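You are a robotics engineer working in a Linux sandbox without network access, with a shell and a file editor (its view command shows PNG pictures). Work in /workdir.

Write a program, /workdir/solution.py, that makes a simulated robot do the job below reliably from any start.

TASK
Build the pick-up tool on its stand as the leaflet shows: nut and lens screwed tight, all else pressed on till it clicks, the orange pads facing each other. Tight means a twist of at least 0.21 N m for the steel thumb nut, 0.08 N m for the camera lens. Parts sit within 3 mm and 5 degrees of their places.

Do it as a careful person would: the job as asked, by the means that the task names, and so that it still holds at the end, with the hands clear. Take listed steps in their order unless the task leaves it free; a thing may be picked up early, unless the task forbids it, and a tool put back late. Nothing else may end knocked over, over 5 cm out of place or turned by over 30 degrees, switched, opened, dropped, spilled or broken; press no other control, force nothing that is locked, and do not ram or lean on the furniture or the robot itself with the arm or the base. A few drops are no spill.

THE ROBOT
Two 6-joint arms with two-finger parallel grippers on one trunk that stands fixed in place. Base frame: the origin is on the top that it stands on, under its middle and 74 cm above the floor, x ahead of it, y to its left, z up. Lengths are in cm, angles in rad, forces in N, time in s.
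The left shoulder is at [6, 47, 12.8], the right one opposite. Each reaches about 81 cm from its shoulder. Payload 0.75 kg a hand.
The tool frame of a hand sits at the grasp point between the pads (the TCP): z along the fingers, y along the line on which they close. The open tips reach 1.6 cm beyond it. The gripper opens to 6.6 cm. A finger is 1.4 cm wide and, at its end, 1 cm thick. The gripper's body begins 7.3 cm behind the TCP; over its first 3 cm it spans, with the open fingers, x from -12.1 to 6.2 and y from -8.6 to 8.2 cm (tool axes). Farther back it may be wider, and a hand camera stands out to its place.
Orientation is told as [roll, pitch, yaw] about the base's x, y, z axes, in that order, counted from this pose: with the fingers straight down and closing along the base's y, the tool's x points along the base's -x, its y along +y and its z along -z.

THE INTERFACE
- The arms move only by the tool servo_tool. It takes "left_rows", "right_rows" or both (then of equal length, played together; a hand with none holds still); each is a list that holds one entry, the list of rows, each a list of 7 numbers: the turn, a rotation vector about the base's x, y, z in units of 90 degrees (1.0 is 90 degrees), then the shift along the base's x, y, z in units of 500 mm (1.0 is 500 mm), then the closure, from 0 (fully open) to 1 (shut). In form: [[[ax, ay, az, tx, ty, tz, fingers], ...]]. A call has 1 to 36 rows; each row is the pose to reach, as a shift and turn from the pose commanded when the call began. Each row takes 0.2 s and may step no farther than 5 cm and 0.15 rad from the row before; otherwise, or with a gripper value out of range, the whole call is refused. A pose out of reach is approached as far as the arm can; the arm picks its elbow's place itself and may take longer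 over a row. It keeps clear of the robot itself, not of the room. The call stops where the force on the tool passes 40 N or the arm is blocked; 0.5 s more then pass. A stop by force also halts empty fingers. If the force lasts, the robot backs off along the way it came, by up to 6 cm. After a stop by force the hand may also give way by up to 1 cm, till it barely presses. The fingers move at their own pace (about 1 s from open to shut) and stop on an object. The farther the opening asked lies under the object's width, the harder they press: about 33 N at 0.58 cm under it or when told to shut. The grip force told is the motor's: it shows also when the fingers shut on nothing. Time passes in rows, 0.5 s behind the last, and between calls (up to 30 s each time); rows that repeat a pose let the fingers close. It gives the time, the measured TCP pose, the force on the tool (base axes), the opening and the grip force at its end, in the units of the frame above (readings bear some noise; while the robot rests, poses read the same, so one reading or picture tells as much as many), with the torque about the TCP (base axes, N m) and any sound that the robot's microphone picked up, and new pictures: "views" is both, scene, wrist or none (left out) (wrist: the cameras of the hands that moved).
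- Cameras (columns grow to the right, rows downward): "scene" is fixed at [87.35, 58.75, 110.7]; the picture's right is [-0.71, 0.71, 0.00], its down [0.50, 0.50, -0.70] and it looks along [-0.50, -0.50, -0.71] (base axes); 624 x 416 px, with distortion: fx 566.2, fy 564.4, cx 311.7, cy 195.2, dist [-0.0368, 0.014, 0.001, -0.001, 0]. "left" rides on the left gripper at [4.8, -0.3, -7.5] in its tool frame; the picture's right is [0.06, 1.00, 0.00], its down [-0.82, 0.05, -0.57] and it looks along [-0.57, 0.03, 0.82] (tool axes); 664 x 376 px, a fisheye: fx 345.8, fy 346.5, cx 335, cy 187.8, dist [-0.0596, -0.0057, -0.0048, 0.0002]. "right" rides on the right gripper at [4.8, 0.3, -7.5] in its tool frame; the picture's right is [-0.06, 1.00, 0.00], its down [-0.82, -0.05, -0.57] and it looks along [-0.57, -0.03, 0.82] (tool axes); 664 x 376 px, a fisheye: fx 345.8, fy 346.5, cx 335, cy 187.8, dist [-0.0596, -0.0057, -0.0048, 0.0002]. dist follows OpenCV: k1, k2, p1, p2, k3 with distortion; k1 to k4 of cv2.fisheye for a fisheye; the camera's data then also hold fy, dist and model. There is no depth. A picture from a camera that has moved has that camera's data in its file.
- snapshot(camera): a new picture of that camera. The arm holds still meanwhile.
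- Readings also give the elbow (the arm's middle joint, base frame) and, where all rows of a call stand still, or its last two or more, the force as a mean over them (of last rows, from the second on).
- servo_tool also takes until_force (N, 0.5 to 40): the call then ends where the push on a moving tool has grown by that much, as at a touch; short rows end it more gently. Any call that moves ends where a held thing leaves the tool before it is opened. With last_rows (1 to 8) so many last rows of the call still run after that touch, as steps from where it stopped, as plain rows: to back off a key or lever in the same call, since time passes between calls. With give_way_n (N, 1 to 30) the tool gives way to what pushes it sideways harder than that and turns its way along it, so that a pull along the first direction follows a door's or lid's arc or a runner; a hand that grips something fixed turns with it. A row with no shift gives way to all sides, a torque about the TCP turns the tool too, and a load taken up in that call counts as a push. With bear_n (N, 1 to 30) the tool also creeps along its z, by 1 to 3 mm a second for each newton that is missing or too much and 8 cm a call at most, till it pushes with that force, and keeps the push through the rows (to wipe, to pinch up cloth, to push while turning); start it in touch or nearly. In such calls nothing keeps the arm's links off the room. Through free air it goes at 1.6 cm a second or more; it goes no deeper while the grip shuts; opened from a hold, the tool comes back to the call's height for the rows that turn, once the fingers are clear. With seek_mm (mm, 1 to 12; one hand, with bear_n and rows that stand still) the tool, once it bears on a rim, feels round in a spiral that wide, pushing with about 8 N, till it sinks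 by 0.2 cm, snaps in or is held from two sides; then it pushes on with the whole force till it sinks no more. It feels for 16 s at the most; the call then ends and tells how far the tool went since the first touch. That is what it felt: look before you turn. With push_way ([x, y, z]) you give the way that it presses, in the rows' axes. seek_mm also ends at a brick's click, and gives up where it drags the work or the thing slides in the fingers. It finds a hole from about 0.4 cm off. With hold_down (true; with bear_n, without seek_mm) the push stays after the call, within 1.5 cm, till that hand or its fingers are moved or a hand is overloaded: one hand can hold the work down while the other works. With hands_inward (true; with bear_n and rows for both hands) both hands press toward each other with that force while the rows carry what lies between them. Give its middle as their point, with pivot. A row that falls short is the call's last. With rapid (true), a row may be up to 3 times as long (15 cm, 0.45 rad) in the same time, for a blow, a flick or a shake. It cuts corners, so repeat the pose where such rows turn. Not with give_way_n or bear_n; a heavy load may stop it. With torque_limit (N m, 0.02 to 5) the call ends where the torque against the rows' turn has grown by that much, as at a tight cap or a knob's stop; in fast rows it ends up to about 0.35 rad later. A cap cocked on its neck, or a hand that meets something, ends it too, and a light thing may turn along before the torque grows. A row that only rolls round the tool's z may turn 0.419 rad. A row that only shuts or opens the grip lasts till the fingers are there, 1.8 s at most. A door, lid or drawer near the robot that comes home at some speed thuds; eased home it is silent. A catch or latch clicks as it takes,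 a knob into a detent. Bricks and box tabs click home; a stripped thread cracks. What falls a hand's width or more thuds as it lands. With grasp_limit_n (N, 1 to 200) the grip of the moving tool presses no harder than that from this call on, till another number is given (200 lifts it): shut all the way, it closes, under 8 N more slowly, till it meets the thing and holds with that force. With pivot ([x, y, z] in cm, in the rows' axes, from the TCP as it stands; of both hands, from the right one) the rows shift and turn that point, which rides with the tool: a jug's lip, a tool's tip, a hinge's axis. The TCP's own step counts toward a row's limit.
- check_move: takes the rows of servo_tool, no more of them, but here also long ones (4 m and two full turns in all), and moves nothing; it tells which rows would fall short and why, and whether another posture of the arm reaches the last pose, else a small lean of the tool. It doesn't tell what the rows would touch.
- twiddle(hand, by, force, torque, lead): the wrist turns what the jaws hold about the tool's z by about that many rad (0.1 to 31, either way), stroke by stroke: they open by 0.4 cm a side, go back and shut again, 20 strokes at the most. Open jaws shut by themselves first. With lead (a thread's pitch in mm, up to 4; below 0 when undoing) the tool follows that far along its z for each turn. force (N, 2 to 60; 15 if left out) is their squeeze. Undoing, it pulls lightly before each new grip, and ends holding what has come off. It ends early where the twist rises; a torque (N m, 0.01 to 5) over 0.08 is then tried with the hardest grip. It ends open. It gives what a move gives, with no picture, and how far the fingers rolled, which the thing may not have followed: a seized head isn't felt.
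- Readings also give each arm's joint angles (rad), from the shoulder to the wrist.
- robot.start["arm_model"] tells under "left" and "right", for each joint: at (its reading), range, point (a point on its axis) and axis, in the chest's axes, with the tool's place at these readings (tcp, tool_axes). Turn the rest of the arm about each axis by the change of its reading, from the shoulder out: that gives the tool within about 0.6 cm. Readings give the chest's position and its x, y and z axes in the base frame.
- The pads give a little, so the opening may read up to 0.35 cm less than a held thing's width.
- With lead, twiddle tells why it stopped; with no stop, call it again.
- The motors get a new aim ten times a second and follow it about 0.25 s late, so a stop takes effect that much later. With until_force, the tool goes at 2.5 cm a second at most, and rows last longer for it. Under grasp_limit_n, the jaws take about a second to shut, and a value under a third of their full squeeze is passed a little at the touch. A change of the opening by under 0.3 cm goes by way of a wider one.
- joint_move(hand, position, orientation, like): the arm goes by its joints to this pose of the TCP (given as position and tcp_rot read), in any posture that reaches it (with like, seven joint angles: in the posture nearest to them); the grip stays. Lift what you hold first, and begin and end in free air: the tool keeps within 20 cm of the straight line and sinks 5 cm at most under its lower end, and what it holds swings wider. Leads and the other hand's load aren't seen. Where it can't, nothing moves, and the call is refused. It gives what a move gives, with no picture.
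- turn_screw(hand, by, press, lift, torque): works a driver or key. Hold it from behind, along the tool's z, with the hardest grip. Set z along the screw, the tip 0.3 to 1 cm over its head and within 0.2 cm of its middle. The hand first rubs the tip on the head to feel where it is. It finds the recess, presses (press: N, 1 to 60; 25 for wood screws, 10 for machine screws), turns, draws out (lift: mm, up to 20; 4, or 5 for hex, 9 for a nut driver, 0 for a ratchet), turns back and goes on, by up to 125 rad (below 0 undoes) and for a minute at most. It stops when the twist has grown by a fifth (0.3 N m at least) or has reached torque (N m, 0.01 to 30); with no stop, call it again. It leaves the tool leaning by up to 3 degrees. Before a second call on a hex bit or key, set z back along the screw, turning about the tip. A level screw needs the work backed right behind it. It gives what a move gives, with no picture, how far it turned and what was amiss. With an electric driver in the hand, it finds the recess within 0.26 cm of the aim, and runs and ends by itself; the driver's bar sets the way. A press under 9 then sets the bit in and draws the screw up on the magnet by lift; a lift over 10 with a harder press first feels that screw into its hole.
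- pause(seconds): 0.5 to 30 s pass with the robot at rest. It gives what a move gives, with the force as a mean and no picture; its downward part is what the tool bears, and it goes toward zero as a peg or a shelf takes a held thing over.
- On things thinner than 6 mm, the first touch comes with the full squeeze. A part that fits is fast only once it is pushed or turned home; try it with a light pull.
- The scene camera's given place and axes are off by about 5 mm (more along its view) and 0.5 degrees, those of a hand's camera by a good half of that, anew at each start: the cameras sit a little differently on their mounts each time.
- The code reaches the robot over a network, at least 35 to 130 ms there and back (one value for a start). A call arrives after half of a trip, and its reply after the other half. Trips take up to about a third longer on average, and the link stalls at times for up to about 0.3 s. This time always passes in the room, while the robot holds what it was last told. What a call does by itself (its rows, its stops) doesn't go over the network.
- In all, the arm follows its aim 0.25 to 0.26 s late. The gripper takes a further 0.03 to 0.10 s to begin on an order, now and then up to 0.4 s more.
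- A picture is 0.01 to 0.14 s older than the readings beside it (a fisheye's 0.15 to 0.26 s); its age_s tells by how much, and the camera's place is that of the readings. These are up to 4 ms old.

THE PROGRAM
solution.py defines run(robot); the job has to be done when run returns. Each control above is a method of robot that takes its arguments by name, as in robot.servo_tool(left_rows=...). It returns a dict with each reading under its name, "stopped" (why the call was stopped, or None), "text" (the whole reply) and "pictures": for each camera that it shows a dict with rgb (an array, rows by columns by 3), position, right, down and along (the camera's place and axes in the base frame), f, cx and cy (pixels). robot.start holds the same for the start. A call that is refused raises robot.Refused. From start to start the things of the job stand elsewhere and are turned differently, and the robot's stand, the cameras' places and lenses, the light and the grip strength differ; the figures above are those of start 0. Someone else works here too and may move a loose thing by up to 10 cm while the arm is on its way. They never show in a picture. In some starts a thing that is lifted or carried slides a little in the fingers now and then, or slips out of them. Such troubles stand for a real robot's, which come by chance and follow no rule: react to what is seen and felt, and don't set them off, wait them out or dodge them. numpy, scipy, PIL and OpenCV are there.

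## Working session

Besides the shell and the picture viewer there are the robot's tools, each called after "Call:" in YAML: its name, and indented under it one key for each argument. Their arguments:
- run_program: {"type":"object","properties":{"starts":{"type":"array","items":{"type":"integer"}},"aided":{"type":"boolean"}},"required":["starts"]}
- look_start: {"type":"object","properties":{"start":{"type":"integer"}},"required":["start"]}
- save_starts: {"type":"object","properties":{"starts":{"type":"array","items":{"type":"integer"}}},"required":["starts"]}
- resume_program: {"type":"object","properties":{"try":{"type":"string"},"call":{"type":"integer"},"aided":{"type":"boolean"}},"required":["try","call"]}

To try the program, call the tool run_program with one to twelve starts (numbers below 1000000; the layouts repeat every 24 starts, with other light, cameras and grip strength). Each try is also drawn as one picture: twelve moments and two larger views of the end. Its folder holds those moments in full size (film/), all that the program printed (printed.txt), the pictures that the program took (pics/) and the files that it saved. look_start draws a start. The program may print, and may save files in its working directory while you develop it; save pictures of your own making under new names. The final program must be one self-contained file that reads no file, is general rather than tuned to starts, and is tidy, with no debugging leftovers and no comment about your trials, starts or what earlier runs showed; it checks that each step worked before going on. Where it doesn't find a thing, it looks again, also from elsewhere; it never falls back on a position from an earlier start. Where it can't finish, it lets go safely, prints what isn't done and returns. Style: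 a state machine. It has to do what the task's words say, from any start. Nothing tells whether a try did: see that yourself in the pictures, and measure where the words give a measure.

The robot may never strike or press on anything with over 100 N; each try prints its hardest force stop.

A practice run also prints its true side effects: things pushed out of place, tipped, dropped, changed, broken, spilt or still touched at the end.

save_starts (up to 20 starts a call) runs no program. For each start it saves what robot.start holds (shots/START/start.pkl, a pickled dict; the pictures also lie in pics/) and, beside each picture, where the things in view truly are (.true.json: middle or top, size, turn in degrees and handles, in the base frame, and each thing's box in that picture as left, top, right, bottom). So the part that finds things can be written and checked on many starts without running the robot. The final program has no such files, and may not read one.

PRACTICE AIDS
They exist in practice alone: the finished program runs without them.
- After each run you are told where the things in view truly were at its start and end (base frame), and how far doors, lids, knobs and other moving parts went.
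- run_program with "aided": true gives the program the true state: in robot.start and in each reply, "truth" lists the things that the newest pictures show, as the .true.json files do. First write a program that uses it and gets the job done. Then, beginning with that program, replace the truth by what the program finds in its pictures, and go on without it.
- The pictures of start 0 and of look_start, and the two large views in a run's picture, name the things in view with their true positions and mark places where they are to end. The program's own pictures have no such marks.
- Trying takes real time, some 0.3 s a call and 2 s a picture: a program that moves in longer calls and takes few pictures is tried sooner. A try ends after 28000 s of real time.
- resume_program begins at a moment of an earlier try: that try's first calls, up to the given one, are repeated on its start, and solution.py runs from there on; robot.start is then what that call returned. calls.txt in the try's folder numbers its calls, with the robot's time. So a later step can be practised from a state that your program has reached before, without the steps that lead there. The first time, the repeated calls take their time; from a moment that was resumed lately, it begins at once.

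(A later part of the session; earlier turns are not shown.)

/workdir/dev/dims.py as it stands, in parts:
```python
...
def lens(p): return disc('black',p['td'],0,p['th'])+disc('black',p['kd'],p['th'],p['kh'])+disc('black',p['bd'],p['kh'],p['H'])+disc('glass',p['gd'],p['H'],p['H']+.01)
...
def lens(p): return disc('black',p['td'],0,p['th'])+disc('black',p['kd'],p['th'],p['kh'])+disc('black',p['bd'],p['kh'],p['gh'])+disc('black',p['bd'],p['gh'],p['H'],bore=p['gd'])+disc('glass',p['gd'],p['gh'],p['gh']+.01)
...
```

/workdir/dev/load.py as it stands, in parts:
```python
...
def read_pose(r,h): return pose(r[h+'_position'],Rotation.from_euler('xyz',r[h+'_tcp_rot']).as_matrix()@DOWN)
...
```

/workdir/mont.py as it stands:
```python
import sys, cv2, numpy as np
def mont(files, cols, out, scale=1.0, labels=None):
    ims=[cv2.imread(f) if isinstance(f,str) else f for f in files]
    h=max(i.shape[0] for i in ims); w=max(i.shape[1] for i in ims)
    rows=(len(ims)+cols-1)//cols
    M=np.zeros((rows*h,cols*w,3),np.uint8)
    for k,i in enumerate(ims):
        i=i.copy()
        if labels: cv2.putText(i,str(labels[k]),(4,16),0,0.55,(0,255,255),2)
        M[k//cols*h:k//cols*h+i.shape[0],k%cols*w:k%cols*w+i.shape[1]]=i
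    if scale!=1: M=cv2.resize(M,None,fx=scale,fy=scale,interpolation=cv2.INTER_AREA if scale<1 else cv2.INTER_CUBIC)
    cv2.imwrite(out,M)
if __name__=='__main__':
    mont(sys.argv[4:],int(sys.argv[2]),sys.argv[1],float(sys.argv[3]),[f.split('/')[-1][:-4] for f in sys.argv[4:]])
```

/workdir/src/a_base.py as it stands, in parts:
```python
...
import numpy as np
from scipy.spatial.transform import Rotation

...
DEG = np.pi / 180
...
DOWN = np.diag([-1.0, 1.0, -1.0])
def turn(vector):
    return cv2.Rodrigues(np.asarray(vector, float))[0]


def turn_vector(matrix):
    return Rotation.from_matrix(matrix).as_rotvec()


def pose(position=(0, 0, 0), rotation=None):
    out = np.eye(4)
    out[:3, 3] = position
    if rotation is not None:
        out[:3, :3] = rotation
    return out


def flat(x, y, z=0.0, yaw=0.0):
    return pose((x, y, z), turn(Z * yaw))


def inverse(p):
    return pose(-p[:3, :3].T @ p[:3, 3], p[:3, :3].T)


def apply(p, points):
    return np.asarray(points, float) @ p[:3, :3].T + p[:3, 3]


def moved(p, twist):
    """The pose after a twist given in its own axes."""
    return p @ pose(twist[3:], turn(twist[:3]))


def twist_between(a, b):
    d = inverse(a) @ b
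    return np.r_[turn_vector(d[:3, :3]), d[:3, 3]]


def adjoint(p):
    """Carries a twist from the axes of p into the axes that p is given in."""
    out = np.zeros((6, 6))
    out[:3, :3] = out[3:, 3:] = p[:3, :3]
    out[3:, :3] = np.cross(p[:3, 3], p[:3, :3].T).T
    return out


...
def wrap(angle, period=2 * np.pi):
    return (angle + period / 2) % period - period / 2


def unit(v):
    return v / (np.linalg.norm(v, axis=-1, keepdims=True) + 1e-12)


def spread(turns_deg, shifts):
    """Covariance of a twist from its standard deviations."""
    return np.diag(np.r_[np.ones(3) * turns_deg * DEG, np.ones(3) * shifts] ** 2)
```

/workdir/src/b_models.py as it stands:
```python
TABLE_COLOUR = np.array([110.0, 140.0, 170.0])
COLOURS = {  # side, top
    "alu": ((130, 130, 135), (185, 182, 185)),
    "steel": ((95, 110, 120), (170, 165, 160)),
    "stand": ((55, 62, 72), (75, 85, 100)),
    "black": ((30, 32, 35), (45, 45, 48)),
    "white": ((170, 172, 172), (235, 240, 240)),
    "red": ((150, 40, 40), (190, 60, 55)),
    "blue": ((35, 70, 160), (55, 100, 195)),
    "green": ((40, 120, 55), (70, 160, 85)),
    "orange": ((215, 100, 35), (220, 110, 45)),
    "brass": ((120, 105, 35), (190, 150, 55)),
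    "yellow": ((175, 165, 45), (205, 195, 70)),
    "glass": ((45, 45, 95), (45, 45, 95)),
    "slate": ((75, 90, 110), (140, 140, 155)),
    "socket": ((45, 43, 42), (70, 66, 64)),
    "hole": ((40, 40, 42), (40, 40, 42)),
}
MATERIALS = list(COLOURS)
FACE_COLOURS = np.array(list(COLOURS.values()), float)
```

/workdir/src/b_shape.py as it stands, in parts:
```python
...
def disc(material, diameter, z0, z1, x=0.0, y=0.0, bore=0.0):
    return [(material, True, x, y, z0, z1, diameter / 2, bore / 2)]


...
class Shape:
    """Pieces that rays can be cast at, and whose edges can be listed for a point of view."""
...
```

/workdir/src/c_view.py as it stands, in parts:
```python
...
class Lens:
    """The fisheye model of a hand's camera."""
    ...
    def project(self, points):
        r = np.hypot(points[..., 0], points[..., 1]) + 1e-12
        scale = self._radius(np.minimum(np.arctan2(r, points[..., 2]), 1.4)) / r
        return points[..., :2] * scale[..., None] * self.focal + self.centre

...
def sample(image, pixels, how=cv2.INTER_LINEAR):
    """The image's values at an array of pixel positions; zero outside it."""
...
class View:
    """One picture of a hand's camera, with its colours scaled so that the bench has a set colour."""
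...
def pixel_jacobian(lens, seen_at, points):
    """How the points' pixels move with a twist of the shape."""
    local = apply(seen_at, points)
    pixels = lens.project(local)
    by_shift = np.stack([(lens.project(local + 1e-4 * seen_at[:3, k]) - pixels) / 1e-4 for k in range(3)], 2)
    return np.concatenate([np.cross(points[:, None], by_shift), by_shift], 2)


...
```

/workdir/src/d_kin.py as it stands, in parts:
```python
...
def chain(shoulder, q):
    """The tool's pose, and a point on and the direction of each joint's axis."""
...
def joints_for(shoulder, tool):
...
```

```bash
cd /workdir/dev; cat > t5.py <<'E'
from load import *
SH={'left':np.array([6,47,12.8]),'right':np.array([6,-47,12.8])}
SIGN={'left':np.array([-1,1,1,-1,1,-1.]),'right':np.ones(6)}
for s in range(24):
    d=pickle.load(open(f'../shots/{s}/start.pkl','rb')); th={}
    for c in ['scene','left','right']:
        for t in json.load(open(f'../shots/{s}/pics/000_{c}.true.json'))['things']: th[(t['name'],tuple(t['centre']))]=t
    th=list(th.values()); L=[t for t in th if t['name']=='leaflet']
    o=''
    for h in SH:
        q=np.array(d[h+'_joint angles'])[[0,1,3,4,5,6]]*SIGN[h]
        o+=str(np.round(wrap(joints_for(SH[h],read_pose(d,h))-q)*1000,0))+' '
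    near=''
    if L:
        L=L[0]; P=flat(*L['centre'][:2],0,L['yaw']*DEG); 
        loc=[(t['name'],apply(inverse(P),t['centre'])) for t in th if t['name']!='leaflet']
        ds=sorted([(round(float(np.hypot(max(abs(p[0])-21,0),max(abs(p[1])-9.65,0))),1),n[-6:],round(float(p[0]))) for n,p in loc])
        near=f"{L['centre'][:2]} {L['yaw']} {L['size']} {ds[:2]}"
    ps=[t for t in th if t['name']!='leaflet']
    gaps=sorted((round(float(np.hypot(*(np.array(a['centre'])-b['centre'])[:2])),1),a['name'][-6:],b['name'][-6:]) for i,a in enumerate(ps) for b in ps[:i])
    print(s,len(ps),o if s<2 else '',near,gaps[:2])
print(d['arm_model']['left'])
E
python3 t5.py
cat > t6.py <<'E'
from load import *
SH={'left':np.array([6,47,12.8]),'right':np.array([6,-47,12.8])}
for run in ('005_start2','006_start2'):
    log=pickle.load(open(f'/workdir/runs/{run}/log.pkl','rb'))
    for h in SH:
        rows=[]; prev=None
        for e in log:
            qc=joints_for(SH[h],pose(*e['cmd'][h])); qr=joints_for(SH[h],read_pose(e['r'],h))
            if prev is not None and e['kw'].get('h')==h and not e['r']['stopped'] and 'out of reach' not in e['r']['text'] and e['tag'][0]!='s' or (prev is not None and e['tag']=='stand' and e['kw'].get('h')==h):
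                rows.append((qc,qr,wrap(qc-prev),e['tag']))
            prev=qc
        if len(rows)<8: continue
        qc,qr,dq=[np.array([r[k] for r in rows]) for k in range(3)]
        for j in range(6):
            ok=(np.abs(dq[:,j])>0.04)&(np.abs(wrap(qr-qc)[:,j])<0.05)
            if ok.sum()<6: continue
            g=[]
            for q in qc:
                T,pts,ax=chain(SH[h],q); g.append([np.cross(p-pts[j],-Z)@ax[j]/30 if k>=j-1 else 0 for k,p in ((0,pts[2]),(1,pts[3]),(9,T[:3,3]))])
            g=np.array(g)[:,2:]
            A=np.c_[np.sign(dq[:,j]),np.ones(len(g)),g][ok]; y=wrap(qr-qc)[ok,j]*1000
            x=np.linalg.solve(A.T@A+1e-2*np.eye(3),A.T@y); print(run,h,j+1,ok.sum(),x,'rms',np.std(A@x-y).round(1))
E
python3 t6.py
```

```text
0 15 [-2. -4.  6.  3. -3. -1.] [ 1. -0. -1. -1. -1.  1.]   [(3.8, 'finger', 'upling'), (7.0, 'finger', 'camera')]
1 15 [ 1. -1.  1.  0.  1. -1.] [-0. -1. -0.  0. -1. -1.]  [51.6, -9.2] -94.0 [42.0, 19.3, 26.5] [(5.0, 'upling', 15), (6.7, 'mb nut', -26)] [(6.4, 'upling', 'upling'), (7.1, 'on cup', 'upling')]
2 15  [50.8, -7.9] -88.0 [42.0, 19.3, 26.5] [(4.4, 'upling', 3), (6.1, 'mb nut', -7)] [(5.7, 'r rest', 'on cup'), (7.8, ' block', 'a lens')]
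3 15   [(6.3, 'finger', 'a lens'), (6.7, ' block', 'mb nut')]
4 15  [51.5, -11.3] -87.0 [42.0, 19.3, 26.5] [(7.3, 'upling', -19), (7.4, 'ffuser', 2)] [(4.4, 'upling', 'mb nut'), (8.6, 'r body', 'ffuser')]
5 15  [49.4, -14.3] -93.0 [42.0, 19.3, 26.5] [(6.9, ' block', 14), (9.9, 'a lens', -30)] [(5.8, 'on cup', 'on cup'), (7.9, 'finger', ' light')]
6 15  [51.5, 4.6] -90.0 [42.0, 19.3, 26.5] [(6.1, ' light', -7), (7.1, 'mb nut', 15)] [(7.7, 'a lens', 'upling'), (8.8, ' block', 'upling')]
7 14  [51.9, -11.3] -90.0 [42.0, 19.3, 26.5] [(4.0, 'finger', 16), (6.3, 'r body', 24)] [(4.8, 'finger', 'mb nut'), (7.2, ' block', 'upling')]
8 15  [52.5, 0.9] -88.0 [42.0, 19.3, 26.5] [(6.7, 'upling', 21), (7.0, ' block', 2)] [(5.9, 'on cup', ' block'), (5.9, 'on cup', 'a lens')]
9 15  [50.8, -6.5] -85.0 [42.0, 19.3, 26.5] [(6.9, 'upling', -3), (7.6, ' light', -27)] [(3.7, 'finger', 'upling'), (6.6, 'upling', 'mb nut')]
10 15  [50.4, -2.6] -90.0 [42.0, 19.3, 26.5] [(5.0, 'finger', -3), (6.8, 'upling', -25)] [(5.9, 'finger', 'r body'), (6.6, 'on cup', 'a lens')]
11 15   [(4.9, 'on cup', 'upling'), (5.4, 'r rest', 'finger')]
12 15  [51.9, -15.3] -88.0 [42.0, 19.3, 26.5] [(9.0, 'upling', 10), (11.3, 'ffuser', 2)] [(4.5, 'on cup', 'mb nut'), (5.6, 'finger', 'r body')]
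13 15   [(2.2, 'r rest', 'finger'), (5.3, 'upling', 'upling')]
14 15  [50.4, -4.9] -93.0 [42.0, 19.3, 26.5] [(7.5, 'finger', 12), (8.1, 'camera', -13)] [(4.8, 'on cup', 'mb nut'), (6.5, 'on cup', 'mb nut')]
15 15  [50.7, -6.4] -94.0 [42.0, 19.3, 26.5] [(5.8, ' block', 25), (10.3, 'a lens', -17)] [(7.4, 'r rest', 'upling'), (7.7, 'r body', 'upling')]
16 15  [51.5, -12.9] -88.0 [42.0, 19.3, 26.5] [(9.0, 'camera', -30), (11.1, 'upling', 8)] [(5.7, 'upling', 'mb nut'), (7.3, 'finger', 'mb nut')]
17 15  [50.2, -4.6] -86.0 [42.0, 19.3, 26.5] [(5.9, 'mb nut', -9), (8.2, 'r body', 16)] [(8.1, 'on cup', 'finger'), (8.4, 'on cup', 'r body')]
18 15  [49.4, -16.7] -86.0 [42.0, 19.3, 26.5] [(6.1, 'finger', 24), (6.4, 'on cup', 3)] [(6.2, 'finger', 'upling'), (6.9, ' block', 'upling')]
19 14  [47.3, 1.4] -94.0 [42.0, 19.3, 26.5] [(5.5, ' light', -27), (7.9, 'a lens', 2)] [(4.7, 'on cup', 'finger'), (5.9, 'on cup', 'on cup')]
20 15  [47.0, -0.2] -89.0 [42.0, 19.3, 26.5] [(5.0, 'a lens', 8), (7.8, ' block', 29)] [(6.2, 'a lens', 'upling'), (6.9, 'on cup', 'finger')]
21 15  [53.2, -7.3] -89.0 [42.0, 19.3, 26.5] [(6.4, 'ffuser', -18), (12.6, 'r body', -3)] [(5.7, 'finger', ' block'), (6.0, 'on cup', ' block')]
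22 15  [52.3, -12.5] -91.0 [42.0, 19.3, 26.5] [(4.4, 'on cup', -8), (7.7, 'camera', -29)] [(5.8, ' block', 'upling'), (6.9, 'finger', ' block')]
23 14  [52.0, -18.1] -93.0 [42.0, 19.3, 26.5] [(6.1, 'upling', -27), (6.6, 'r body', 7)] [(6.4, 'finger', ' block'), (7.4, ' block', 'upling')]
{'at': [0.89675, 0.25185, 0.0, 1.19276, 0.00122, 1.71897, 0.89221], 'range': [[-3.05433, 3.05433], [-1.81514, 1.22173], [0.0, 0.0], [0.03491, 3.10669], [-3.05433, 3.05433], [-1.8326, 2.19911], [-3.05433, 3.05433]], 'point': [[6.0, 47.0, -4.8], [6.0, 47.0, 0.0], [6.0, 47.0, 0.0], [14.27, 36.65, 27.57], [26.65, 21.15, 30.09], [32.84, 13.4, 31.35], [32.69, 13.57, 20.88]], 'axis': [[0.0, 0.0, -1.0], [0.7813, 0.6242, 0.0], [0.0, 0.0, 0.0], [0.7813, 0.6242, 0.0], [-0.6192, 0.7751, -0.1258], [0.7814, 0.6241, -0.0012], [0.0147, -0.0164, 0.9998]], 'slides': [False, False, False, False, False, False, False], 'tcp': [32.56, 13.73, 11.38], 'tool_axes': [[-0.9999, 0.0038, 0.0139], [0.004, 0.9999, 0.0164], [-0.0139, 0.0164, -0.9998]]}Traceback (most recent call last):
  File "/workdir/dev/t6.py", line 9, in <module>
    if prev is not None and e['kw'].get('h')==h and not e['r']['stopped'] and 'out of reach' not in e['r']['text'] and e['tag'][0]!='s' or (prev is not None and e['tag']=='stand' and e['kw'].get('h')==h):
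                                                                                                                       ~~~~~~~~^^^
IndexError: string index out of range
```

```bash
cd /workdir/dev; sed -i "s/e\['tag'\]\[0\]!='s'/e['tag'][:1]!='s'/" t6.py; python3 t6.py; python3 - <<'E'
import pickle
log=pickle.load(open('/workdir/runs/006_start2/log.pkl','rb'))
print(log[3]['r']['text']); print({k:(v if k not in('pictures','text','arm_model') else '..') for k,v in log[0]['r'].items()})
E
head -20 /workdir/runs/006_start2/calls.txt | cut -c1-250; ls /workdir/runs/006_start2
```

```text
005_start2 left 1 11 [14.34  6.77  0.  ] rms 15.7
005_start2 left 5 9 [  9.29  10.61 217.03] rms 13.7
005_start2 right 1 6 [  2.71 -12.02   0.  ] rms 9.3
005_start2 right 2 8 [ -7.   -50.37  25.91] rms 14.0
005_start2 right 3 7 [-10.12  47.17 -45.15] rms 9.8
005_start2 right 5 6 [ 0.56 18.42 -9.75] rms 1.7
005_start2 right 6 9 [ 9.53 -9.18  0.  ] rms 19.6
006_start2 left 1 25 [-1.99  2.03  0.  ] rms 8.4
006_start2 left 2 27 [ -9.33 -28.06  18.17] rms 9.5
006_start2 left 3 29 [ -9.37 -39.88  56.27] rms 10.6
006_start2 left 4 20 [ -3.91 -13.71 -68.92] rms 12.3
006_start2 left 5 31 [-1.57  0.55 10.52] rms 14.0
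006_start2 left 6 34 [-2.1   4.28 -0.  ] rms 15.1
006_start2 right 1 14 [-2.87 -4.18  0.  ] rms 13.4
006_start2 right 2 12 [-0.31 -5.27 -6.36] rms 12.0
006_start2 right 3 10 [ -5.64 -82.14  86.16] rms 11.1
006_start2 right 4 6 [-0.49  2.81 49.66] rms 15.7
006_start2 right 5 10 [  2.77  20.79 -32.44] rms 13.5
006_start2 right 6 16 [-0.98  0.09 -0.  ] rms 17.9
t: 10.3
left_position: [19.84, 20.42, 19.64]
left_tcp_rot: [0.011, -0.002, 0.002]
left_wrist_force: [3.8, -4.8, 2.1]
left_torque: [-0.11, 0.02, -0.04]
left_gripper_width: 6.6
left_grasp_force: 0.1
left_joint angles: [1.094, -0.183, 0.0, 1.88, -0.005, 1.454, 1.096]
left_elbow: [6.26, 46.68, 43.39]
right_position: [32.98, -39.94, 28.26]
right_tcp_rot: [0.011, 0.011, 0.0]
right_wrist_force: [5.3, 0.9, 3.3]
right_torque: [-0.08, 0.07, -0.07]
right_gripper_width: 6.62
right_grasp_force: 0.1
right_joint angles: [0.246, -0.248, 0.0, 1.655, 0.012, 1.744, 0.248]
right_elbow: [4.42, -47.43, 43.24]
left joints allow a turn about the tool's z of: [4.014, -1.92]
chest position: [0.02, -0.01, 12.79]
chest axes: [[1.0, 0.0, 0.0], [0.0, 1.0, 0.0], [0.0, 0.0, 1.0]]
{'stopped': None, 'text': '..', 't': 0.0, 'left_position': [27.0, 23.05, 33.49], 'left_tcp_rot': [0.014, 0.012, -0.002], 'left_wrist_force': [-0.3, -0.1, 0.3], 'left_torque': [0.04, 0.02, 0.05], 'left_gripper_width': 6.6, 'left_grasp_force': 0.0, 'left_joint angles': [0.852, -0.063, 0.0, 1.283, 0.0, 1.941, 0.848], 'left_elbow': [8.69, 44.15, 43.32], 'right_position': [28.17, -5.86, 28.46], 'right_tcp_rot': [-0.019, 0.01, 0.009], 'right_wrist_force': [0.6, 0.5, 0.0], 'right_torque': [0.02, 0.01, -0.05], 'right_gripper_width': 6.62, 'right_grasp_force': 0.1, 'right_joint angles': [1.075, 0.51, 0.0, 0.637, 0.002, 2.018, 1.066], 'right_elbow': [15.17, -29.61, 36.03], 'chest position':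 [0.02, -0.01, 12.79], 'chest axes': [[1.0, 0.0, 0.0], [0.0, 1.0, 0.0], [0.0, 0.0, 1.0]], 'pictures': '..', 'arm_model': '..'}
1 3.4 s servo_tool
2 5.5 s servo_tool
3 5.6 s check_move
4 5.7 s check_move
5 5.8 s check_move
6 5.8 s check_move
7 5.9 s check_move
8 6.0 s check_move
9 6.0 s check_move
10 6.1 s check_move
11 6.2 s check_move
12 6.2 s check_move
13 6.3 s check_move
14 6.3 s check_move
15 6.4 s check_move
16 6.5 s check_move
17 6.5 s check_move
18 6.6 s check_move
19 6.7 s check_move
20 6.8 s check_move
calls.txt
film
film.png
log.pkl
pics
printed.txt
solution.py
```

```bash
cd /workdir
cat >> src/b_models.py <<'E'


def both(make):
    return make(-1) + make(1)


def coupling(colour):
    return disc("steel", 1.37, 0, 1.44) + disc(colour, 1.39, 1.44, 2.5) + disc("hole", 0.56, 2.5, 2.51)


def nipple(colour, x):
    return disc(colour, 1.76, 0.8, 0.82, x, -3.8) + disc("brass", 0.6, 0.8, 1.7, x, -3.8)


STAND_TOP = 4.3
MODELS = {
    "stand": (box("stand", 16.3, 9.0, 0, 0.8) + disc("stand", 4.7, 0.8, 3.45) + disc("steel", 6.2, 3.45, STAND_TOP)
              + disc("steel", 0.6, STAND_TOP, 7.96) + disc("steel", 0.44, STAND_TOP, 5.55, 0, 2.6)
              + box("yellow", 7.0, 1.25, 0.8, 0.81, 0, -3.6)
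              + both(lambda s: box("stand", 0.95, 7.95, 0.8, STAND_TOP, 7.2 * s)
                     + box("stand", 2.0, 1.8, 0, 0.35, 9.15 * s))),
    "plate": (box("alu", 19, 9.6, 0, 0.8) + disc("alu", 3.8, 0.8, 2.4) + disc("hole", 0.66, 2.4, 2.41)
              + disc("hole", 0.6, 0.8, 0.81, 0, 2.6) + nipple("red", -2.6) + nipple("blue", 0.8)
              + rim("alu", 4.7, 4.7, 0.3, 0.8, 1.4, -6.6) + rim("alu", 5.9, 3.3, 0.3, 0.8, 1.4, 6.2, -1.8)
              + rim("alu", 5.7, 2.5, 0.3, 0.8, 1.4, 6.2, 3.3)),
    "nut": disc("steel", 1.6, 0, 0.7) + disc("steel", 2.75, 0.7, 1.9) + disc("hole", 0.64, 1.9, 1.91),
    "blue coupling": coupling("blue"),
    "red coupling": coupling("red"),
    "vacuum block": (box("brass", 5, 1.8, 0, 2.33)
                     + both(lambda s: disc("steel", 1.0, 2.33, 5.39, 1.6 * s) + disc("steel", 0.44, 5.39, 6.1, 1.6 * s))),
    "gripper body": (box("slate", 5.2, 2.6, 0, 4.0)
                     + both(lambda s: rim("socket", 1.64, 2.04, 0.28, 4.0, 4.8, 1.6 * s)
                            + box("black", 3.8, 0.02, 2.2, 2.8, 0, 1.3 * s))),
    "camera": (box("black", 4, 4, 0, 4.42) + disc("steel", 3.42, 4.42, 5.0, bore=2.58)
               + both(lambda s: box("yellow", 2.65, 0.02, 1.94, 3.17, 0, 2 * s)
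                      + box("yellow", 0.02, 2.65, 1.94, 3.17, 2 * s))),
    "lens": (disc("black", 2.5, 0, 0.83) + disc("black", 3.87, 0.83, 2.09) + disc("black", 3.35, 2.09, 3.3)
             + disc("black", 3.35, 3.3, 3.6, bore=2.84) + disc("glass", 2.84, 3.3, 3.31)),
    "cup": disc("green", 1.34, 0, 1.14) + disc("green", 1.52, 1.14, 1.71) + disc("green", 1.82, 1.71, 1.9),
    "finger": box("steel", 0.98, 1.38, 0, 4.4) + box("orange", 0.31, 1.38, 2.87, 4.4, 0.645),
    "ring light": (disc("black", 5.78, 0, 0.94, bore=3.5) + disc("black", 5.1, 0.94, 1.6, bore=3.5)
                   + disc("yellow", 4.65, 1.6, 1.61, bore=3.96)),
    "diffuser": disc("white", 5.77, 0, 0.75, bore=5.3) + disc("white", 5.77, 0.75, 1.1, bore=3.15),
    "rest": box("alu", 9, 4, 0, 0.45) + both(lambda s: rim("alu", 1.8, 2.25, 0.3, 0.45, 1.4, 2.15 * s)),
}
SHAPES = {kind: Shape(pieces) for kind, pieces in MODELS.items()}
E
cat > src/e_belief.py <<'E'
# ----------------------------------------------------------------------------------------
# What is believed about the arms' errors and the things' poses: one Kalman filter
# ----------------------------------------------------------------------------------------


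class Belief:
    def __init__(self):
        self.cov = np.zeros((0, 0))
        self.slots = {}

    def reset(self, owner, cov):
        """Forgets all about an owner's errors but this covariance."""
        if owner not in self.slots:
            self.slots[owner] = np.arange(len(cov)) + len(self.cov)
            self.cov = np.pad(self.cov, (0, len(cov)))
        self.evolve(owner, np.zeros(len(cov)), cov)

    def evolve(self, owner, kept, noise):
        slot = self.slots[owner]
        self.cov[slot] *= kept[:, None]
        self.cov[:, slot] *= kept
        self.cov[np.ix_(slot, slot)] += noise

    def doubt(self, jacobians):
        slot, jacobian = self._stack(jacobians)
        return jacobian @ self.cov[np.ix_(slot, slot)] @ jacobian.T

    def learn(self, jacobians, information, pull):
        """Takes in a measurement, given as its information matrix and its pull on the prediction."""
        slot, jacobian = self._stack(jacobians)
        cross = self.cov[:, slot] @ jacobian.T
        gain = cross @ np.linalg.inv(np.eye(len(pull)) + information @ jacobian @ cross[slot])
        self.cov -= gain @ information @ cross.T
        self.cov = (self.cov + self.cov.T) / 2
        change = gain @ pull
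        for owner, slot in self.slots.items():
            owner.correct(change[slot])

    def _stack(self, jacobians):
        return np.concatenate([self.slots[owner] for owner in jacobians]), np.hstack(list(jacobians.values()))


class Thing:
    """A part or a fixture. Its pose is in the base frame, or in the tool frame of the arm that holds it."""

    def __init__(self, kind, at):
        self.kind, self.at, self.shape = kind, at, SHAPES[kind]
        self.holder = None

    def correct(self, twist):
        self.at = moved(self.at, twist)
E
cat > src/f_arm.py <<'E'
# ----------------------------------------------------------------------------------------
# An arm: readings, its camera, and motion in spite of soft joints
# ----------------------------------------------------------------------------------------

FULL_OPENING = 6.6


class Arm:
    DEAD_BAND = np.array([5, 11, 7, 4, 4, 5]) * 1e-3
    OFFSETS = np.array([1.5, 1.5, 1.5, 1.5, 1.5, 4.0]) * DEG
    WOBBLE = np.array([0.06, 0.08, 0.08, 0.15, 0.15, 0.2]) * DEG

    def __init__(self, robot, side, belief):
        self.robot, self.side, self.belief = robot, side, belief
        self.sign = 1 if side == "left" else -1
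        self.shoulder = np.array([6.0, 47.0 * self.sign, 12.8])
        self.lens = Lens(robot.start["pictures"][side])
        axes = np.array([[0.06 * self.sign, 0.998, 0], [-0.817, 0.049 * self.sign, -0.575],
                         [-0.574, 0.034 * self.sign, 0.818]]).T
        self.mount = pose((4.75, -0.29 * self.sign, -7.55), Rotation.from_matrix(axes).as_matrix())
        self.offsets, self.wobble, self.lead = np.zeros((3, 6))
        self.closure, self.q = 0.0, None
        belief.reset(self, block_diag(np.diag(self.OFFSETS ** 2), np.diag(self.WOBBLE ** 2), spread(0.3, 0.25)))
        self.take(robot.start)

    def correct(self, change):
        self.offsets = self.offsets + change[:6]
        self.wobble = self.wobble + change[6:12]
        self.mount = moved(self.mount, change[12:])

    def take(self, reply):
        """Notes the readings; the farther the joints have moved, the less is known of their wobble."""
        side = self.side
        rotation = Rotation.from_euler("xyz", reply[side + "_tcp_rot"]).as_matrix() @ DOWN
        q = joints_for(self.shoulder, pose(reply[side + "_position"], rotation))
        if self.q is not None:
            way = np.abs(q - self.q)
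            kept = np.exp(-way / 0.15 - way.max() / 0.6)
            self.wobble = self.wobble * kept
            noise = np.r_[np.ones(6) * way.max() * (0.015 * DEG) ** 2, (1 - kept ** 2) * self.WOBBLE ** 2, np.zeros(6)]
            self.belief.evolve(self, np.r_[np.ones(6), kept, np.ones(6)], np.diag(noise))
        self.q, self.reply = q, reply
        self.opening = reply[side + "_gripper_width"]
        self.force = np.array(reply[side + "_wrist_force"])
        return reply

    @property
    def tool(self):
        return chain(self.shoulder, self.q + self.offsets + self.wobble)[0]

    def joints(self, tool):
        """The readings at which the tool truly has this pose."""
        return joints_for(self.shoulder, tool) - self.offsets - self.wobble

    def joint_twists(self, frame):
        """How the tool moves with each joint, as twists in the axes of a frame."""
        _, points, axes = chain(self.shoulder, self.q + self.offsets + self.wobble)
        return adjoint(inverse(frame)) @ np.c_[axes, np.cross(points, axes)].T

    def sight(self, thing):
        """The thing's pose as the camera should see it, and how that depends on what the belief holds."""
        if thing.holder is self:
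            seen_at, by_joints = inverse(self.mount) @ thing.at, np.zeros((6, 6))
        else:
            seen_at, by_joints = inverse(self.tool @ self.mount) @ thing.at, self.joint_twists(thing.at)
        return seen_at, {thing: np.eye(6), self: -np.hstack([by_joints, by_joints, adjoint(inverse(seen_at))])}

    def look(self):
        reply = self.take(self.robot.snapshot(camera=self.side))
        return View(reply["pictures"][self.side], self.lens, self.mount, self.opening)

    def rows(self, path):
        start = chain(self.shoulder, self.q + self.lead)[0]
        poses = [chain(self.shoulder, q)[0] for q in path]
        return {self.side + "_rows": [[[*map(float, turn_vector(p[:3, :3] @ start[:3, :3].T) / (np.pi / 2)),
                                        *map(float, (p[:3, 3] - start[:3, 3]) / 50), self.closure] for p in poses]]}

    def play(self, path, **options):
        """Commands the joints along a path; true if it was run to its end."""
        reply = self.take(self.robot.servo_tool(**self.rows(path), views="none", **options))
        return not reply["stopped"] and "out of reach" not in reply["text"]

    def follow(self, path, holds=1, **options):
        """Moves the joints along a path, with the command ahead by their dead band; true if it got there."""
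        start, lead, commands = self.q, self.lead, []
        for before, q in zip([start] + path, path):
            lead = np.clip(lead + 3 * (q - before), -self.DEAD_BAND, self.DEAD_BAND)
            commands.append(q + lead)
        commands += commands[-1:] * holds
        done = self.play(commands, **options)
        self.lead = lead
        return done

    def line(self, goal, step, start=None):
        """Joint readings along a straight line to a pose."""
        start = self.tool if start is None else start
        shift, turning = goal[:3, 3] - start[:3, 3], turn_vector(goal[:3, :3] @ start[:3, :3].T)
        n = int(max(np.linalg.norm(shift) / step, np.linalg.norm(turning) / 0.11)) + 1
        return [self.joints(pose(start[:3, 3] + shift * k / n, turn(turning * k / n) @ start[:3, :3]))
                for k in range(1, n + 1)]

    def glide(self, goal, step=3.0, **options):
        return self.follow(self.line(goal, step), **options)

    def sweep(self, stops):
        """Joint readings through several poses, straight in joint space and within the rows' limits."""
        path, q = [], self.q
        for stop in stops:
            end = self.joints(stop)
            tools = [chain(self.shoulder, between)[0] for between in np.linspace(q, end, 9)]
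            steps = np.array([twist_between(a, b) for a, b in zip(tools, tools[1:])])
            n = int(8 * max(np.linalg.norm(steps[:, :3], axis=1).max() / 0.115,
                            np.linalg.norm(steps[:, 3:], axis=1).max() / 3.8)) + 1
            path += list(np.linspace(q, end, n + 1)[1:])
            q = end
        return path

    def run(self, path, holds=2):
        """Follows a path of any length, call by call."""
        while path:
            part, path = path[:24], path[24:]
            if not self.follow(part, holds=0 if path else holds):
                return False
        return True

    def settle(self, goal, tolerance, point=(0, 0, 0), tries=5):
        """Steers a point of the tool to its goal; small errors are left to the light wrist joints."""
        target = goal @ pose(point)
        target_axes = pose(target[:3, 3])
        pushed = np.zeros(6)
        for _ in range(tries + 1):
            now = self.tool @ pose(point)
            error = np.r_[turn_vector(goal[:3, :3] @ now[:3, :3].T), target[:3, 3] - now[:3, 3]]
            weights = 1 / np.array([1.2 * DEG, 1.2 * DEG, 0.7 * DEG, tolerance, tolerance, max(0.12, tolerance)])
            if np.linalg.norm(error * weights) < 1 or _ == tries:
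                break
            jacobian = self.joint_twists(target_axes) * weights[:, None]
            step = self._best_step(jacobian, error * weights)
            active, way = step != 0, np.sign(step)
            wanted = np.where(pushed * way > 0, self.lead, way * self.DEAD_BAND * 0.8)
            lead = np.where(active, way * np.maximum(way * wanted, way * self.lead), self.lead)
            start, command = self.q, self.q + step + lead
            self.play(list(np.linspace(start + self.lead, command, 3)[1:]) + [command])
            self.lead, pushed = np.clip(command - self.q, -2 * self.DEAD_BAND, 2 * self.DEAD_BAND), step
        return np.linalg.norm(error * weights) < 1

    def _best_step(self, jacobian, error):
        """The step that mends an error with the joints whose friction disturbs the least."""
        best = (np.inf, None)
        for choice in range(1, 64):
            use = (choice >> np.arange(6)) & 1 > 0
            step = np.zeros(6)
            step[use] = np.linalg.lstsq(jacobian[:, use], error, rcond=None)[0]
            slack = np.abs(np.sign(step) * self.DEAD_BAND - self.lead) * use
            unsure = use * 0.25 * self.DEAD_BAND + 0.25 * slack
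            cost = ((jacobian @ step - error) ** 2).sum() + ((jacobian * unsure) ** 2).sum() * 0.5
            best = min(best, (cost, step), key=lambda option: option[0])
        return best[1]

    def hold(self, rows, **options):
        return self.play([self.q + self.lead] * rows, **options)

    def grip(self, opening, **options):
        self.closure = float(np.clip(1 - opening / FULL_OPENING, 0, 1))
        return self.hold(2, **options)
E
sed -i 's/^from scipy.spatial.transform import Rotation/from scipy.linalg import block_diag\nfrom scipy.spatial.transform import Rotation/' src/a_base.py
printf 'a_base.py\nb_shape.py\nb_models.py\nc_view.py\nd_kin.py\ne_belief.py\nf_arm.py\n' > src/ORDER
cat > build.py <<'E'
#!/usr/bin/env python3
"""build.py [dev files...]: concatenates src (+ dev files) into solution.py"""
import sys
parts=[open('/workdir/src/'+l.strip()).read().strip('\n') for l in open('/workdir/src/ORDER') if l.strip()]
parts+=[open(f).read().strip('\n') for f in sys.argv[1:]]
s='\n\n\n'.join(parts)+'\n'
compile(s,'solution.py','exec')
open('/workdir/solution.py','w').write(s); print(s.count('\n'),'lines')
E
chmod +x build.py
cat > dev/wrap.py <<'E'
import pickle, time, sys, traceback
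np.set_printoptions(precision=2,suppress=True,linewidth=170)
class Logged:
    def __init__(s,robot,n=0):
        s._r=robot; s.start=robot.start; s.n=n; s.f=open('calls.pkl','wb'); s.truth={}; s.last=robot.start; s._rec('start',{},robot.start); s.t0=time.time()
    def _rec(s,name,kw,r):
        pickle.dump((s.n,name,kw,r),s.f); s.f.flush()
        if r.get('truth') and r.get('pictures'): s.truth=r['truth']
    def __getattr__(s,name):
        def call(**kw):
            s.n+=1
            r=getattr(s._r,name)(**kw); s._rec(name,kw,r)
            if name!='check_move': s.last=r
            return r
        return call
def notes(r): return ' | '.join(l for l in r['text'].split('\n') if not l.startswith(('t:','left_','right_','chest','left joints allow','right joints allow')))
KIND={'adapter plate':'plate','steel thumb nut':'nut','red air coupling':'red coupling','blue air coupling':'blue coupling','black camera':'camera','camera lens':'lens','ring light':'ring light','white diffuser':'diffuser','gripper body':'gripper body','vacuum block':'vacuum block','gripper finger':'finger','suction cup':'cup','finger rest':'rest'}
def true_pose(t):
    return flat(t['centre'][0],t['centre'][1],t['foot_top_z'][0],t['yaw']*DEG)@flat(-0.15*(t['name']=='gripper finger'),0)
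def truth_list(tr):
    if isinstance(tr,dict): tr=tr.get('things') or [t for v in tr.values() if isinstance(v,list) for t in v]
    return [t for t in tr if t['name'] in KIND]
E
python3 - <<'E'
import pickle
log=pickle.load(open('/workdir/runs/006_start2/log.pkl','rb'))
print([str(e['r'].get('truth'))[:400] for e in log[:1]], [k for k in log[-1]['r']])
log=pickle.load(open('/workdir/runs/005_start2/log.pkl','rb'))
print([str(e['r'].get('truth'))[:400] for e in log[:3]])
E
```

```text
['None'] ['stopped', 'text', 't', 'left_position', 'left_tcp_rot', 'left_wrist_force', 'left_mean force', 'left_torque', 'left_gripper_width', 'left_grasp_force', 'left_joint angles', 'left_elbow', 'right_position', 'right_tcp_rot', 'right_wrist_force', 'right_mean force', 'right_torque', 'right_gripper_width', 'right_grasp_force', 'right_joint angles', 'right_elbow', "left joints allow a turn about the tool's z of", 'chest position', 'chest axes', 'pictures']
["[{'name': 'adapter plate', 'centre': [4.2, 18.1, 1.2], 'size': [19.0, 9.6, 2.4], 'yaw': -98.0, 'tilt': 0, 'foot_top_z': [0.0, 2.4]}, {'name': 'steel thumb nut', 'centre': [34.8, -1.5, 1.0], 'size': [2.8, 2.8, 1.9], 'yaw': 118.0, 'tilt': 0, 'foot_top_z': [0.0, 1.9]}, {'name': 'red air coupling', 'centre': [36.9, -11.4, 1.3], 'size': [1.4, 1.4, 2.5], 'yaw': 116.0, 'tilt': 0, 'foot_top_z': [0.0, 2.5]", "[{'name': 'adapter plate', 'centre': [4.2, 18.1, 1.2], 'size': [19.0, 9.6, 2.4], 'yaw': -98.0, 'tilt': 0, 'foot_top_z': [0.0, 2.4]}, {'name': 'steel thumb nut', 'centre': [34.8, -1.5, 1.0], 'size': [2.8, 2.8, 1.9], 'yaw': 118.0, 'tilt': 0, 'foot_top_z': [0.0, 1.9]}, {'name': 'red air coupling', 'centre': [36.9, -11.4, 1.3], 'size': [1.4, 1.4, 2.5], 'yaw': 116.0, 'tilt': 0, 'foot_top_z': [0.0, 2.5]", "[{'name': 'adapter plate', 'centre':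 [4.2, 18.1, 1.2], 'size': [19.0, 9.6, 2.4], 'yaw': -98.0, 'tilt': 0, 'foot_top_z': [0.0, 2.4]}, {'name': 'steel thumb nut', 'centre': [34.8, -1.5, 1.0], 'size': [2.8, 2.8, 1.9], 'yaw': 118.0, 'tilt': 0, 'foot_top_z': [0.0, 1.9]}, {'name': 'red air coupling', 'centre': [36.9, -11.4, 1.3], 'size': [1.4, 1.4, 2.5], 'yaw': 116.0, 'tilt': 0, 'foot_top_z': [0.0, 2.5]"]
```

```bash
cd /workdir; cat > src/g_measure.py <<'E'
def downward(x, y, z, yaw, lean=0.0):
    """A tool pose with the camera looking along the yaw; a positive lean swings the fingers back toward it."""
    return pose((x, y, z), turn(Z * yaw) @ turn(Y * lean) @ DOWN)


def model_doubt(shape, seen_at):
    """What a fit may be off by however many edge points agree."""
    middle = pose((shape.low + shape.high) / 2)
    ray = inverse(seen_at @ middle)[:3, 3]
    distance, ray = np.linalg.norm(ray), unit(ray)
    pixel = distance / 346
    share = (0.3 * pixel + 0.008) / (shape.high - shape.low).max()
    shifts = np.eye(3) * (0.25 * pixel + 0.005) ** 2 + np.outer(ray, ray) * (distance * share) ** 2
    return adjoint(middle) @ block_diag(np.eye(3) * (1.5 * share) ** 2, shifts) @ adjoint(middle).T


def in_view(view, shape, seen_at):
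    """The share of a shape's bounding box that the picture shows."""
    grid = np.stack(np.meshgrid(*np.linspace(shape.low, shape.high, 4).T), -1).reshape(-1, 3)
    return sample(view.clear, view.lens.project(apply(seen_at, grid)), cv2.INTER_NEAREST).mean()


def try_fit(arm, view, thing, others=(), extra_doubt=0):
    guess, jacobians = arm.sight(thing)
    doubt = arm.belief.doubt(jacobians) + model_doubt(thing.shape, guess) + extra_doubt
    by_twist = pixel_jacobian(arm.lens, guess, np.array([(thing.shape.low + thing.shape.high) / 2]))[0]
    reach = 3 * np.sqrt(np.linalg.eigvalsh(by_twist @ doubt @ by_twist.T)[-1])
    hiders = [(other.shape, arm.sight(other)[0]) for other in others if other is not thing]
    return Fit(view, thing.shape, guess, doubt, min(reach, 45) * (reach > 4), hiders,
               thing.holder is None and thing.at[2, 3] < 0.5)


def take_in(arm, thing, fit):
    guess, jacobians = arm.sight(thing)
    soften = np.linalg.inv(np.eye(6) + fit.information @ model_doubt(thing.shape, guess))
    pull = fit.information @ twist_between(guess, fit.seen_at) + fit.pull
    arm.belief.learn(jacobians, soften @ fit.information, soften @ pull)
E
echo g_measure.py >> src/ORDER
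cat > dev/x1.py <<'E'
def run(robot):
    robot=Logged(robot); B=Belief(); arms=[Arm(robot,s,B) for s in('left','right')]
    def park(a): a.run(a.sweep([downward(28,a.sign*42,24,0)]))
    park(arms[1])
    for a in arms:
        s=a.sign
        for x,y,z,yaw,lean in [(14,22,22,-80,0),(18,25,22,-10,10),(32,18,22,65,0),(33,20,22,-165,0),(24,11,18,-125,10),(13,10,16,-90,0)]:
            g=downward(x,s*y,z,s*yaw*DEG,lean*DEG); ok=a.run(a.sweep([g])); print(ok,twist_between(g,a.tool)[3:],(a.q-a.joints(g))*1000,a.lead*1000); a.look()
        rng=np.random.default_rng(1)
        for k in range(8):
            g=downward(13+rng.normal()*2,s*3+rng.normal()*2,12+k%2*3,s*-80*DEG+rng.normal()*.3); a.glide(g,holds=2); n=robot.n; e0=twist_between(g,a.tool)
            ok=a.settle(g,0.04); e=twist_between(g,a.tool); print('settle',ok,robot.n-n,e0[3:]*10,e[3:]*10,e[:3]/DEG)
        a.glide(downward(14,s*15,22,s*-80*DEG)); park(a)
    print('time',time.time()-robot.t0,robot.last['t'])
E
./build.py dev/wrap.py dev/x1.py
```

```text
765 lines
```

Call:
run_program:
  starts: [2]
  aided: true

```text
start 2: the program crashed; ended at 7 s after 3 calls; force stops 0; side effects: none; picture: runs/007_start2/film.png
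truly, at the start (base frame, cm): adapter plate middle [4.2, 18.1, 1.2], turned -98.0 degrees; steel thumb nut middle [34.8, -1.5, 1.0], turned 118.0 degrees; red air coupling middle [36.9, -11.4, 1.3], turned 116.0 degrees; blue air coupling middle [27.9, 16.1, 1.3], turned 130.0 degrees; black camera middle [41.3, 19.1, 2.5], turned -55.0 degrees; camera lens middle [27.8, 5.3, 1.8], turned -47.0 degrees; ring light middle [16.6, 23.7, 0.8], turned -102.0 degrees; white diffuser middle [19.2, 13.9, 0.6], turned -22.0 degrees; gripper body middle [1.0, -15.8, 2.0], turned 166.0 degrees; vacuum block middle [24.9, -1.9, 3.1], turned 93.0 degrees; gripper finger middle [25.2, -39.0, 2.2], turned 92.0 degrees; suction cup middle [9.3, -34.0, 1.0], turned -90.0 degrees; gripper finger middle [12.2, -22.7, 2.2], turned -109.0 degrees; suction cup middle [36.0, -40.1, 1.0], turned 149.0 degrees; leaflet middle [50.8, -7.9, 13.3], turned -88.0 degrees; finger rest middle [14.2, -31.0, 0.7], turned -90.0 degrees
truly, at the end (base frame, cm): adapter plate middle [4.2, 18.1, 1.2], turned -98.0 degrees; steel thumb nut middle [34.8, -1.5, 1.0], turned 118.0 degrees; red air coupling middle [36.9, -11.4, 1.3], turned 116.0 degrees; blue air coupling middle [27.9, 16.1, 1.3], turned 130.0 degrees; black camera middle [41.3, 19.1, 2.5], turned -55.0 degrees; camera lens middle [27.8, 5.3, 1.8], turned -47.0 degrees; ring light middle [16.6, 23.7, 0.8], turned -102.0 degrees; white diffuser middle [19.2, 13.9, 0.6], turned -22.0 degrees; gripper body middle [1.0, -15.8, 2.0], turned 166.0 degrees; vacuum block middle [24.9, -1.9, 3.1], turned 93.0 degrees; gripper finger middle [25.2, -39.0, 2.2], turned 92.0 degrees; suction cup middle [9.3, -34.0, 1.0], turned -90.0 degrees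; gripper finger middle [12.2, -22.7, 2.2], turned -109.0 degrees; suction cup middle [36.0, -40.1, 1.0], turned 149.0 degrees; finger rest middle [14.2, -31.0, 0.7], turned -90.0 degrees; leaflet middle [50.8, -7.9, 13.3], turned -88.0 degrees
True [ 0.21 -0.09 -0.14] [  9.99  -5.95   0.61 -15.85   7.58   5.25] [ -5.   -11.     7.    -0.78  -4.     5.  ]
Traceback (most recent call last):
  File "solution.py", line 759, in run
    g=downward(x,s*y,z,s*yaw*DEG,lean*DEG); ok=a.run(a.sweep([g])); print(ok,twist_between(g,a.tool)[3:],(a.q-a.joints(g))*1000,a.lead*1000); a.look()
                                                                                                                                              ~~~~~~^^
  File "solution.py", line 590, in look
    reply = self.take(self.robot.snapshot(camera=self.side))
  File "solution.py", line 555, in take
    rotation = Rotation.from_euler("xyz", reply[side + "_tcp_rot"]).as_matrix() @ DOWN
                                          ~~~~~^^^^^^^^^^^^^^^^^^^
KeyError: 'left_tcp_rot'
```

```bash
cd /workdir; python3 - <<'E'
import re
s=open('src/f_arm.py').read()
s=s.replace('''        reply = self.take(self.robot.snapshot(camera=self.side))
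        return View(reply["pictures"][self.side], self.lens, self.mount, self.opening)''','''        picture = self.robot.snapshot(camera=self.side)["pictures"][self.side]
        return View(picture, self.lens, self.mount, self.opening)''')
open('src/f_arm.py','w').write(s)
s=open('dev/wrap.py').read()
s=s.replace("if name!='check_move': s.last=r","if 'left_position' in r: s.last=r")
open('dev/wrap.py','w').write(s)
E
./build.py dev/wrap.py dev/x1.py
```

```text
765 lines
```

Call:
run_program:
  starts: [2]
  aided: true

```text
start 2: the program ran to its end; ended at 180 s after 127 calls; force stops 0; side effects: none; picture: runs/008_start2/film.png
truly, at the start (base frame, cm): adapter plate middle [4.2, 18.1, 1.2], turned -98.0 degrees; steel thumb nut middle [34.8, -1.5, 1.0], turned 118.0 degrees; red air coupling middle [36.9, -11.4, 1.3], turned 116.0 degrees; blue air coupling middle [27.9, 16.1, 1.3], turned 130.0 degrees; black camera middle [41.3, 19.1, 2.5], turned -55.0 degrees; camera lens middle [27.8, 5.3, 1.8], turned -47.0 degrees; ring light middle [16.6, 23.7, 0.8], turned -102.0 degrees; white diffuser middle [19.2, 13.9, 0.6], turned -22.0 degrees; gripper body middle [1.0, -15.8, 2.0], turned 166.0 degrees; vacuum block middle [24.9, -1.9, 3.1], turned 93.0 degrees; gripper finger middle [25.2, -39.0, 2.2], turned 92.0 degrees; suction cup middle [9.3, -34.0, 1.0], turned -90.0 degrees; gripper finger middle [12.2, -22.7, 2.2], turned -109.0 degrees; suction cup middle [36.0, -40.1, 1.0], turned 149.0 degrees; leaflet middle [50.8, -7.9, 13.3], turned -88.0 degrees; finger rest middle [14.2, -31.0, 0.7], turned -90.0 degrees
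truly, at the end (base frame, cm): adapter plate middle [4.2, 18.1, 1.2], turned -98.0 degrees; steel thumb nut middle [34.8, -1.5, 1.0], turned 118.0 degrees; red air coupling middle [36.9, -11.4, 1.3], turned 116.0 degrees; blue air coupling middle [27.9, 16.1, 1.3], turned 130.0 degrees; black camera middle [41.3, 19.1, 2.5], turned -55.0 degrees; camera lens middle [27.8, 5.3, 1.8], turned -47.0 degrees; ring light middle [16.6, 23.7, 0.8], turned -102.0 degrees; white diffuser middle [19.2, 13.9, 0.6], turned -22.0 degrees; gripper body middle [1.0, -15.8, 2.0], turned 166.0 degrees; vacuum block middle [24.9, -1.9, 3.1], turned 93.0 degrees; gripper finger middle [25.2, -39.0, 2.2], turned 92.0 degrees; suction cup middle [9.3, -34.0, 1.0], turned -90.0 degrees; gripper finger middle [12.2, -22.7, 2.2], turned -109.0 degrees; suction cup middle [36.0, -40.1, 1.0], turned 149.0 degrees; finger rest middle [14.2, -31.0, 0.7], turned -90.0 degrees; leaflet middle [50.8, -7.9, 13.3], turned -88.0 degrees
True [ 0.18 -0.05 -0.09] [ 11.53  -6.78   3.   -16.28   3.12   9.88] [ -5.   -11.     7.    -0.78  -4.     5.  ]
True [0.1  0.04 0.32] [-6.98  9.82  2.37  4.84  7.92 -5.46] [ 5. 11. -7. -4.  4. -5.]
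True [ 0.07 -0.22  0.34] [-14.48  18.22 -12.12  29.4    9.02 -11.08] [ 5. 11. -7.  4. -4. -5.]
True [-0.1   0.07 -0.12] [  5.49   9.19 -15.59 -16.52  19.71  12.68] [  5. -11.   7.  -4.  -4.   5.]
True [-0.05 -0.14  0.28] [-11.37   6.55   3.19  18.96   6.09  -5.66] [-5. 11. -7.  4. -4. -5.]
True [ 0.11  0.03 -0.4 ] [ -4.22  -1.27 -11.93  10.63  20.5  -13.02] [ -5. -11.   7.  -4.  -4.  -5.]
settle False 5 [ 0.86 -0.6   4.5 ] [-0.04  0.39  0.9 ] [-0.8  0.4 -0. ]
settle False 5 [ 0.23  0.56 -0.1 ] [0.46 0.84 0.9 ] [-0.63  0.97 -0.01]
settle False 5 [-0.56  1.86 -0.6 ] [-2.08 -0.46 -1.7 ] [ 0.92 -0.69 -0.1 ]
settle False 5 [1.76 0.21 0.9 ] [ 0.65 -1.45  0.3 ] [0.11 0.69 0.1 ]
settle False 5 [-1.58  1.18 -1.5 ] [-0.95  0.3   0.9 ] [ 0.23 -0.11 -0.11]
settle False 5 [-0.5   1.18  1.2 ] [0.26 0.55 0.8 ] [ 0.17 -0.17 -0.11]
settle False 5 [-0.18 -2.74 -0.6 ] [2.22 0.33 1.7 ] [-1.09  0.29  0.07]
settle False 5 [ 0.12  1.99 -3.2 ] [-1.5  -0.54  1.7 ] [ 1.09 -0.8  -0.18]
True [ 0.04 -0.24  0.15] [-8.32  5.94 -0.19 -1.26  3.16 -5.  ] [ 5. 11. -7. -4. -4. -5.]
True [ 0.11 -0.08 -0.01] [ 8.06  1.06 -2.08 -9.13  8.42 12.86] [-5. 11. -7.  4.  4.  5.]
True [-0.12  0.04  0.43] [  9.07  13.49  -2.94 -24.04   9.53   0.81] [-5. 11. -7. -4. -4.  5.]
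True [ 0.05 -0.18 -0.01] [ -7.06  15.53 -20.07  16.04  18.67 -10.28] [ -5. -11.   7.   4.  -4.  -5.]
True [ 0.03 -0.15  0.29] [  7.65   9.38  -0.81 -23.18   0.78  -3.05] [ 5. 11. -7. -4. -4.  5.]
True [ 0.08  0.11 -0.29] [ 6.42 -3.98 -4.76 -7.55 10.52 19.71] [  5. -11.   7.   4.  -4.   5.]
settle False 5 [4.37 1.69 3.3 ] [0.95 0.24 0.4 ] [ 0.52  1.26 -0.21]
settle False 5 [-3.3  -2.53  1.9 ] [ 0.49 -0.38  0.4 ] [-0.12  1.32  0.07]
settle False 5 [-0.46  0.29 -1.6 ] [ 0.45 -1.07 -0.6 ] [ 0.52 -0.52 -0.13]
settle False 5 [ 1.57 -0.03 -0.7 ] [0.67 0.18 1.2 ] [-0.57 -0.29 -0.21]
settle False 5 [-0.98 -2.45 -1.6 ] [-0.44 -0.52  2.1 ] [ 1.03 -0.57  0.04]
settle False 5 [1.65 2.33 4.  ] [-0.17  0.54 -0.4 ] [-0.51  0.57 -0.14]
settle False 5 [-1.49  0.42 -0.6 ] [-0.72  0.19 -0.2 ] [ 0.52 -0.57 -0.13]
settle False 5 [-1.32  0.73  1.  ] [ 0.52 -0.25 -0.6 ] [-1.2   0.69  0.14]
time 119.56165933609009 179.9
```

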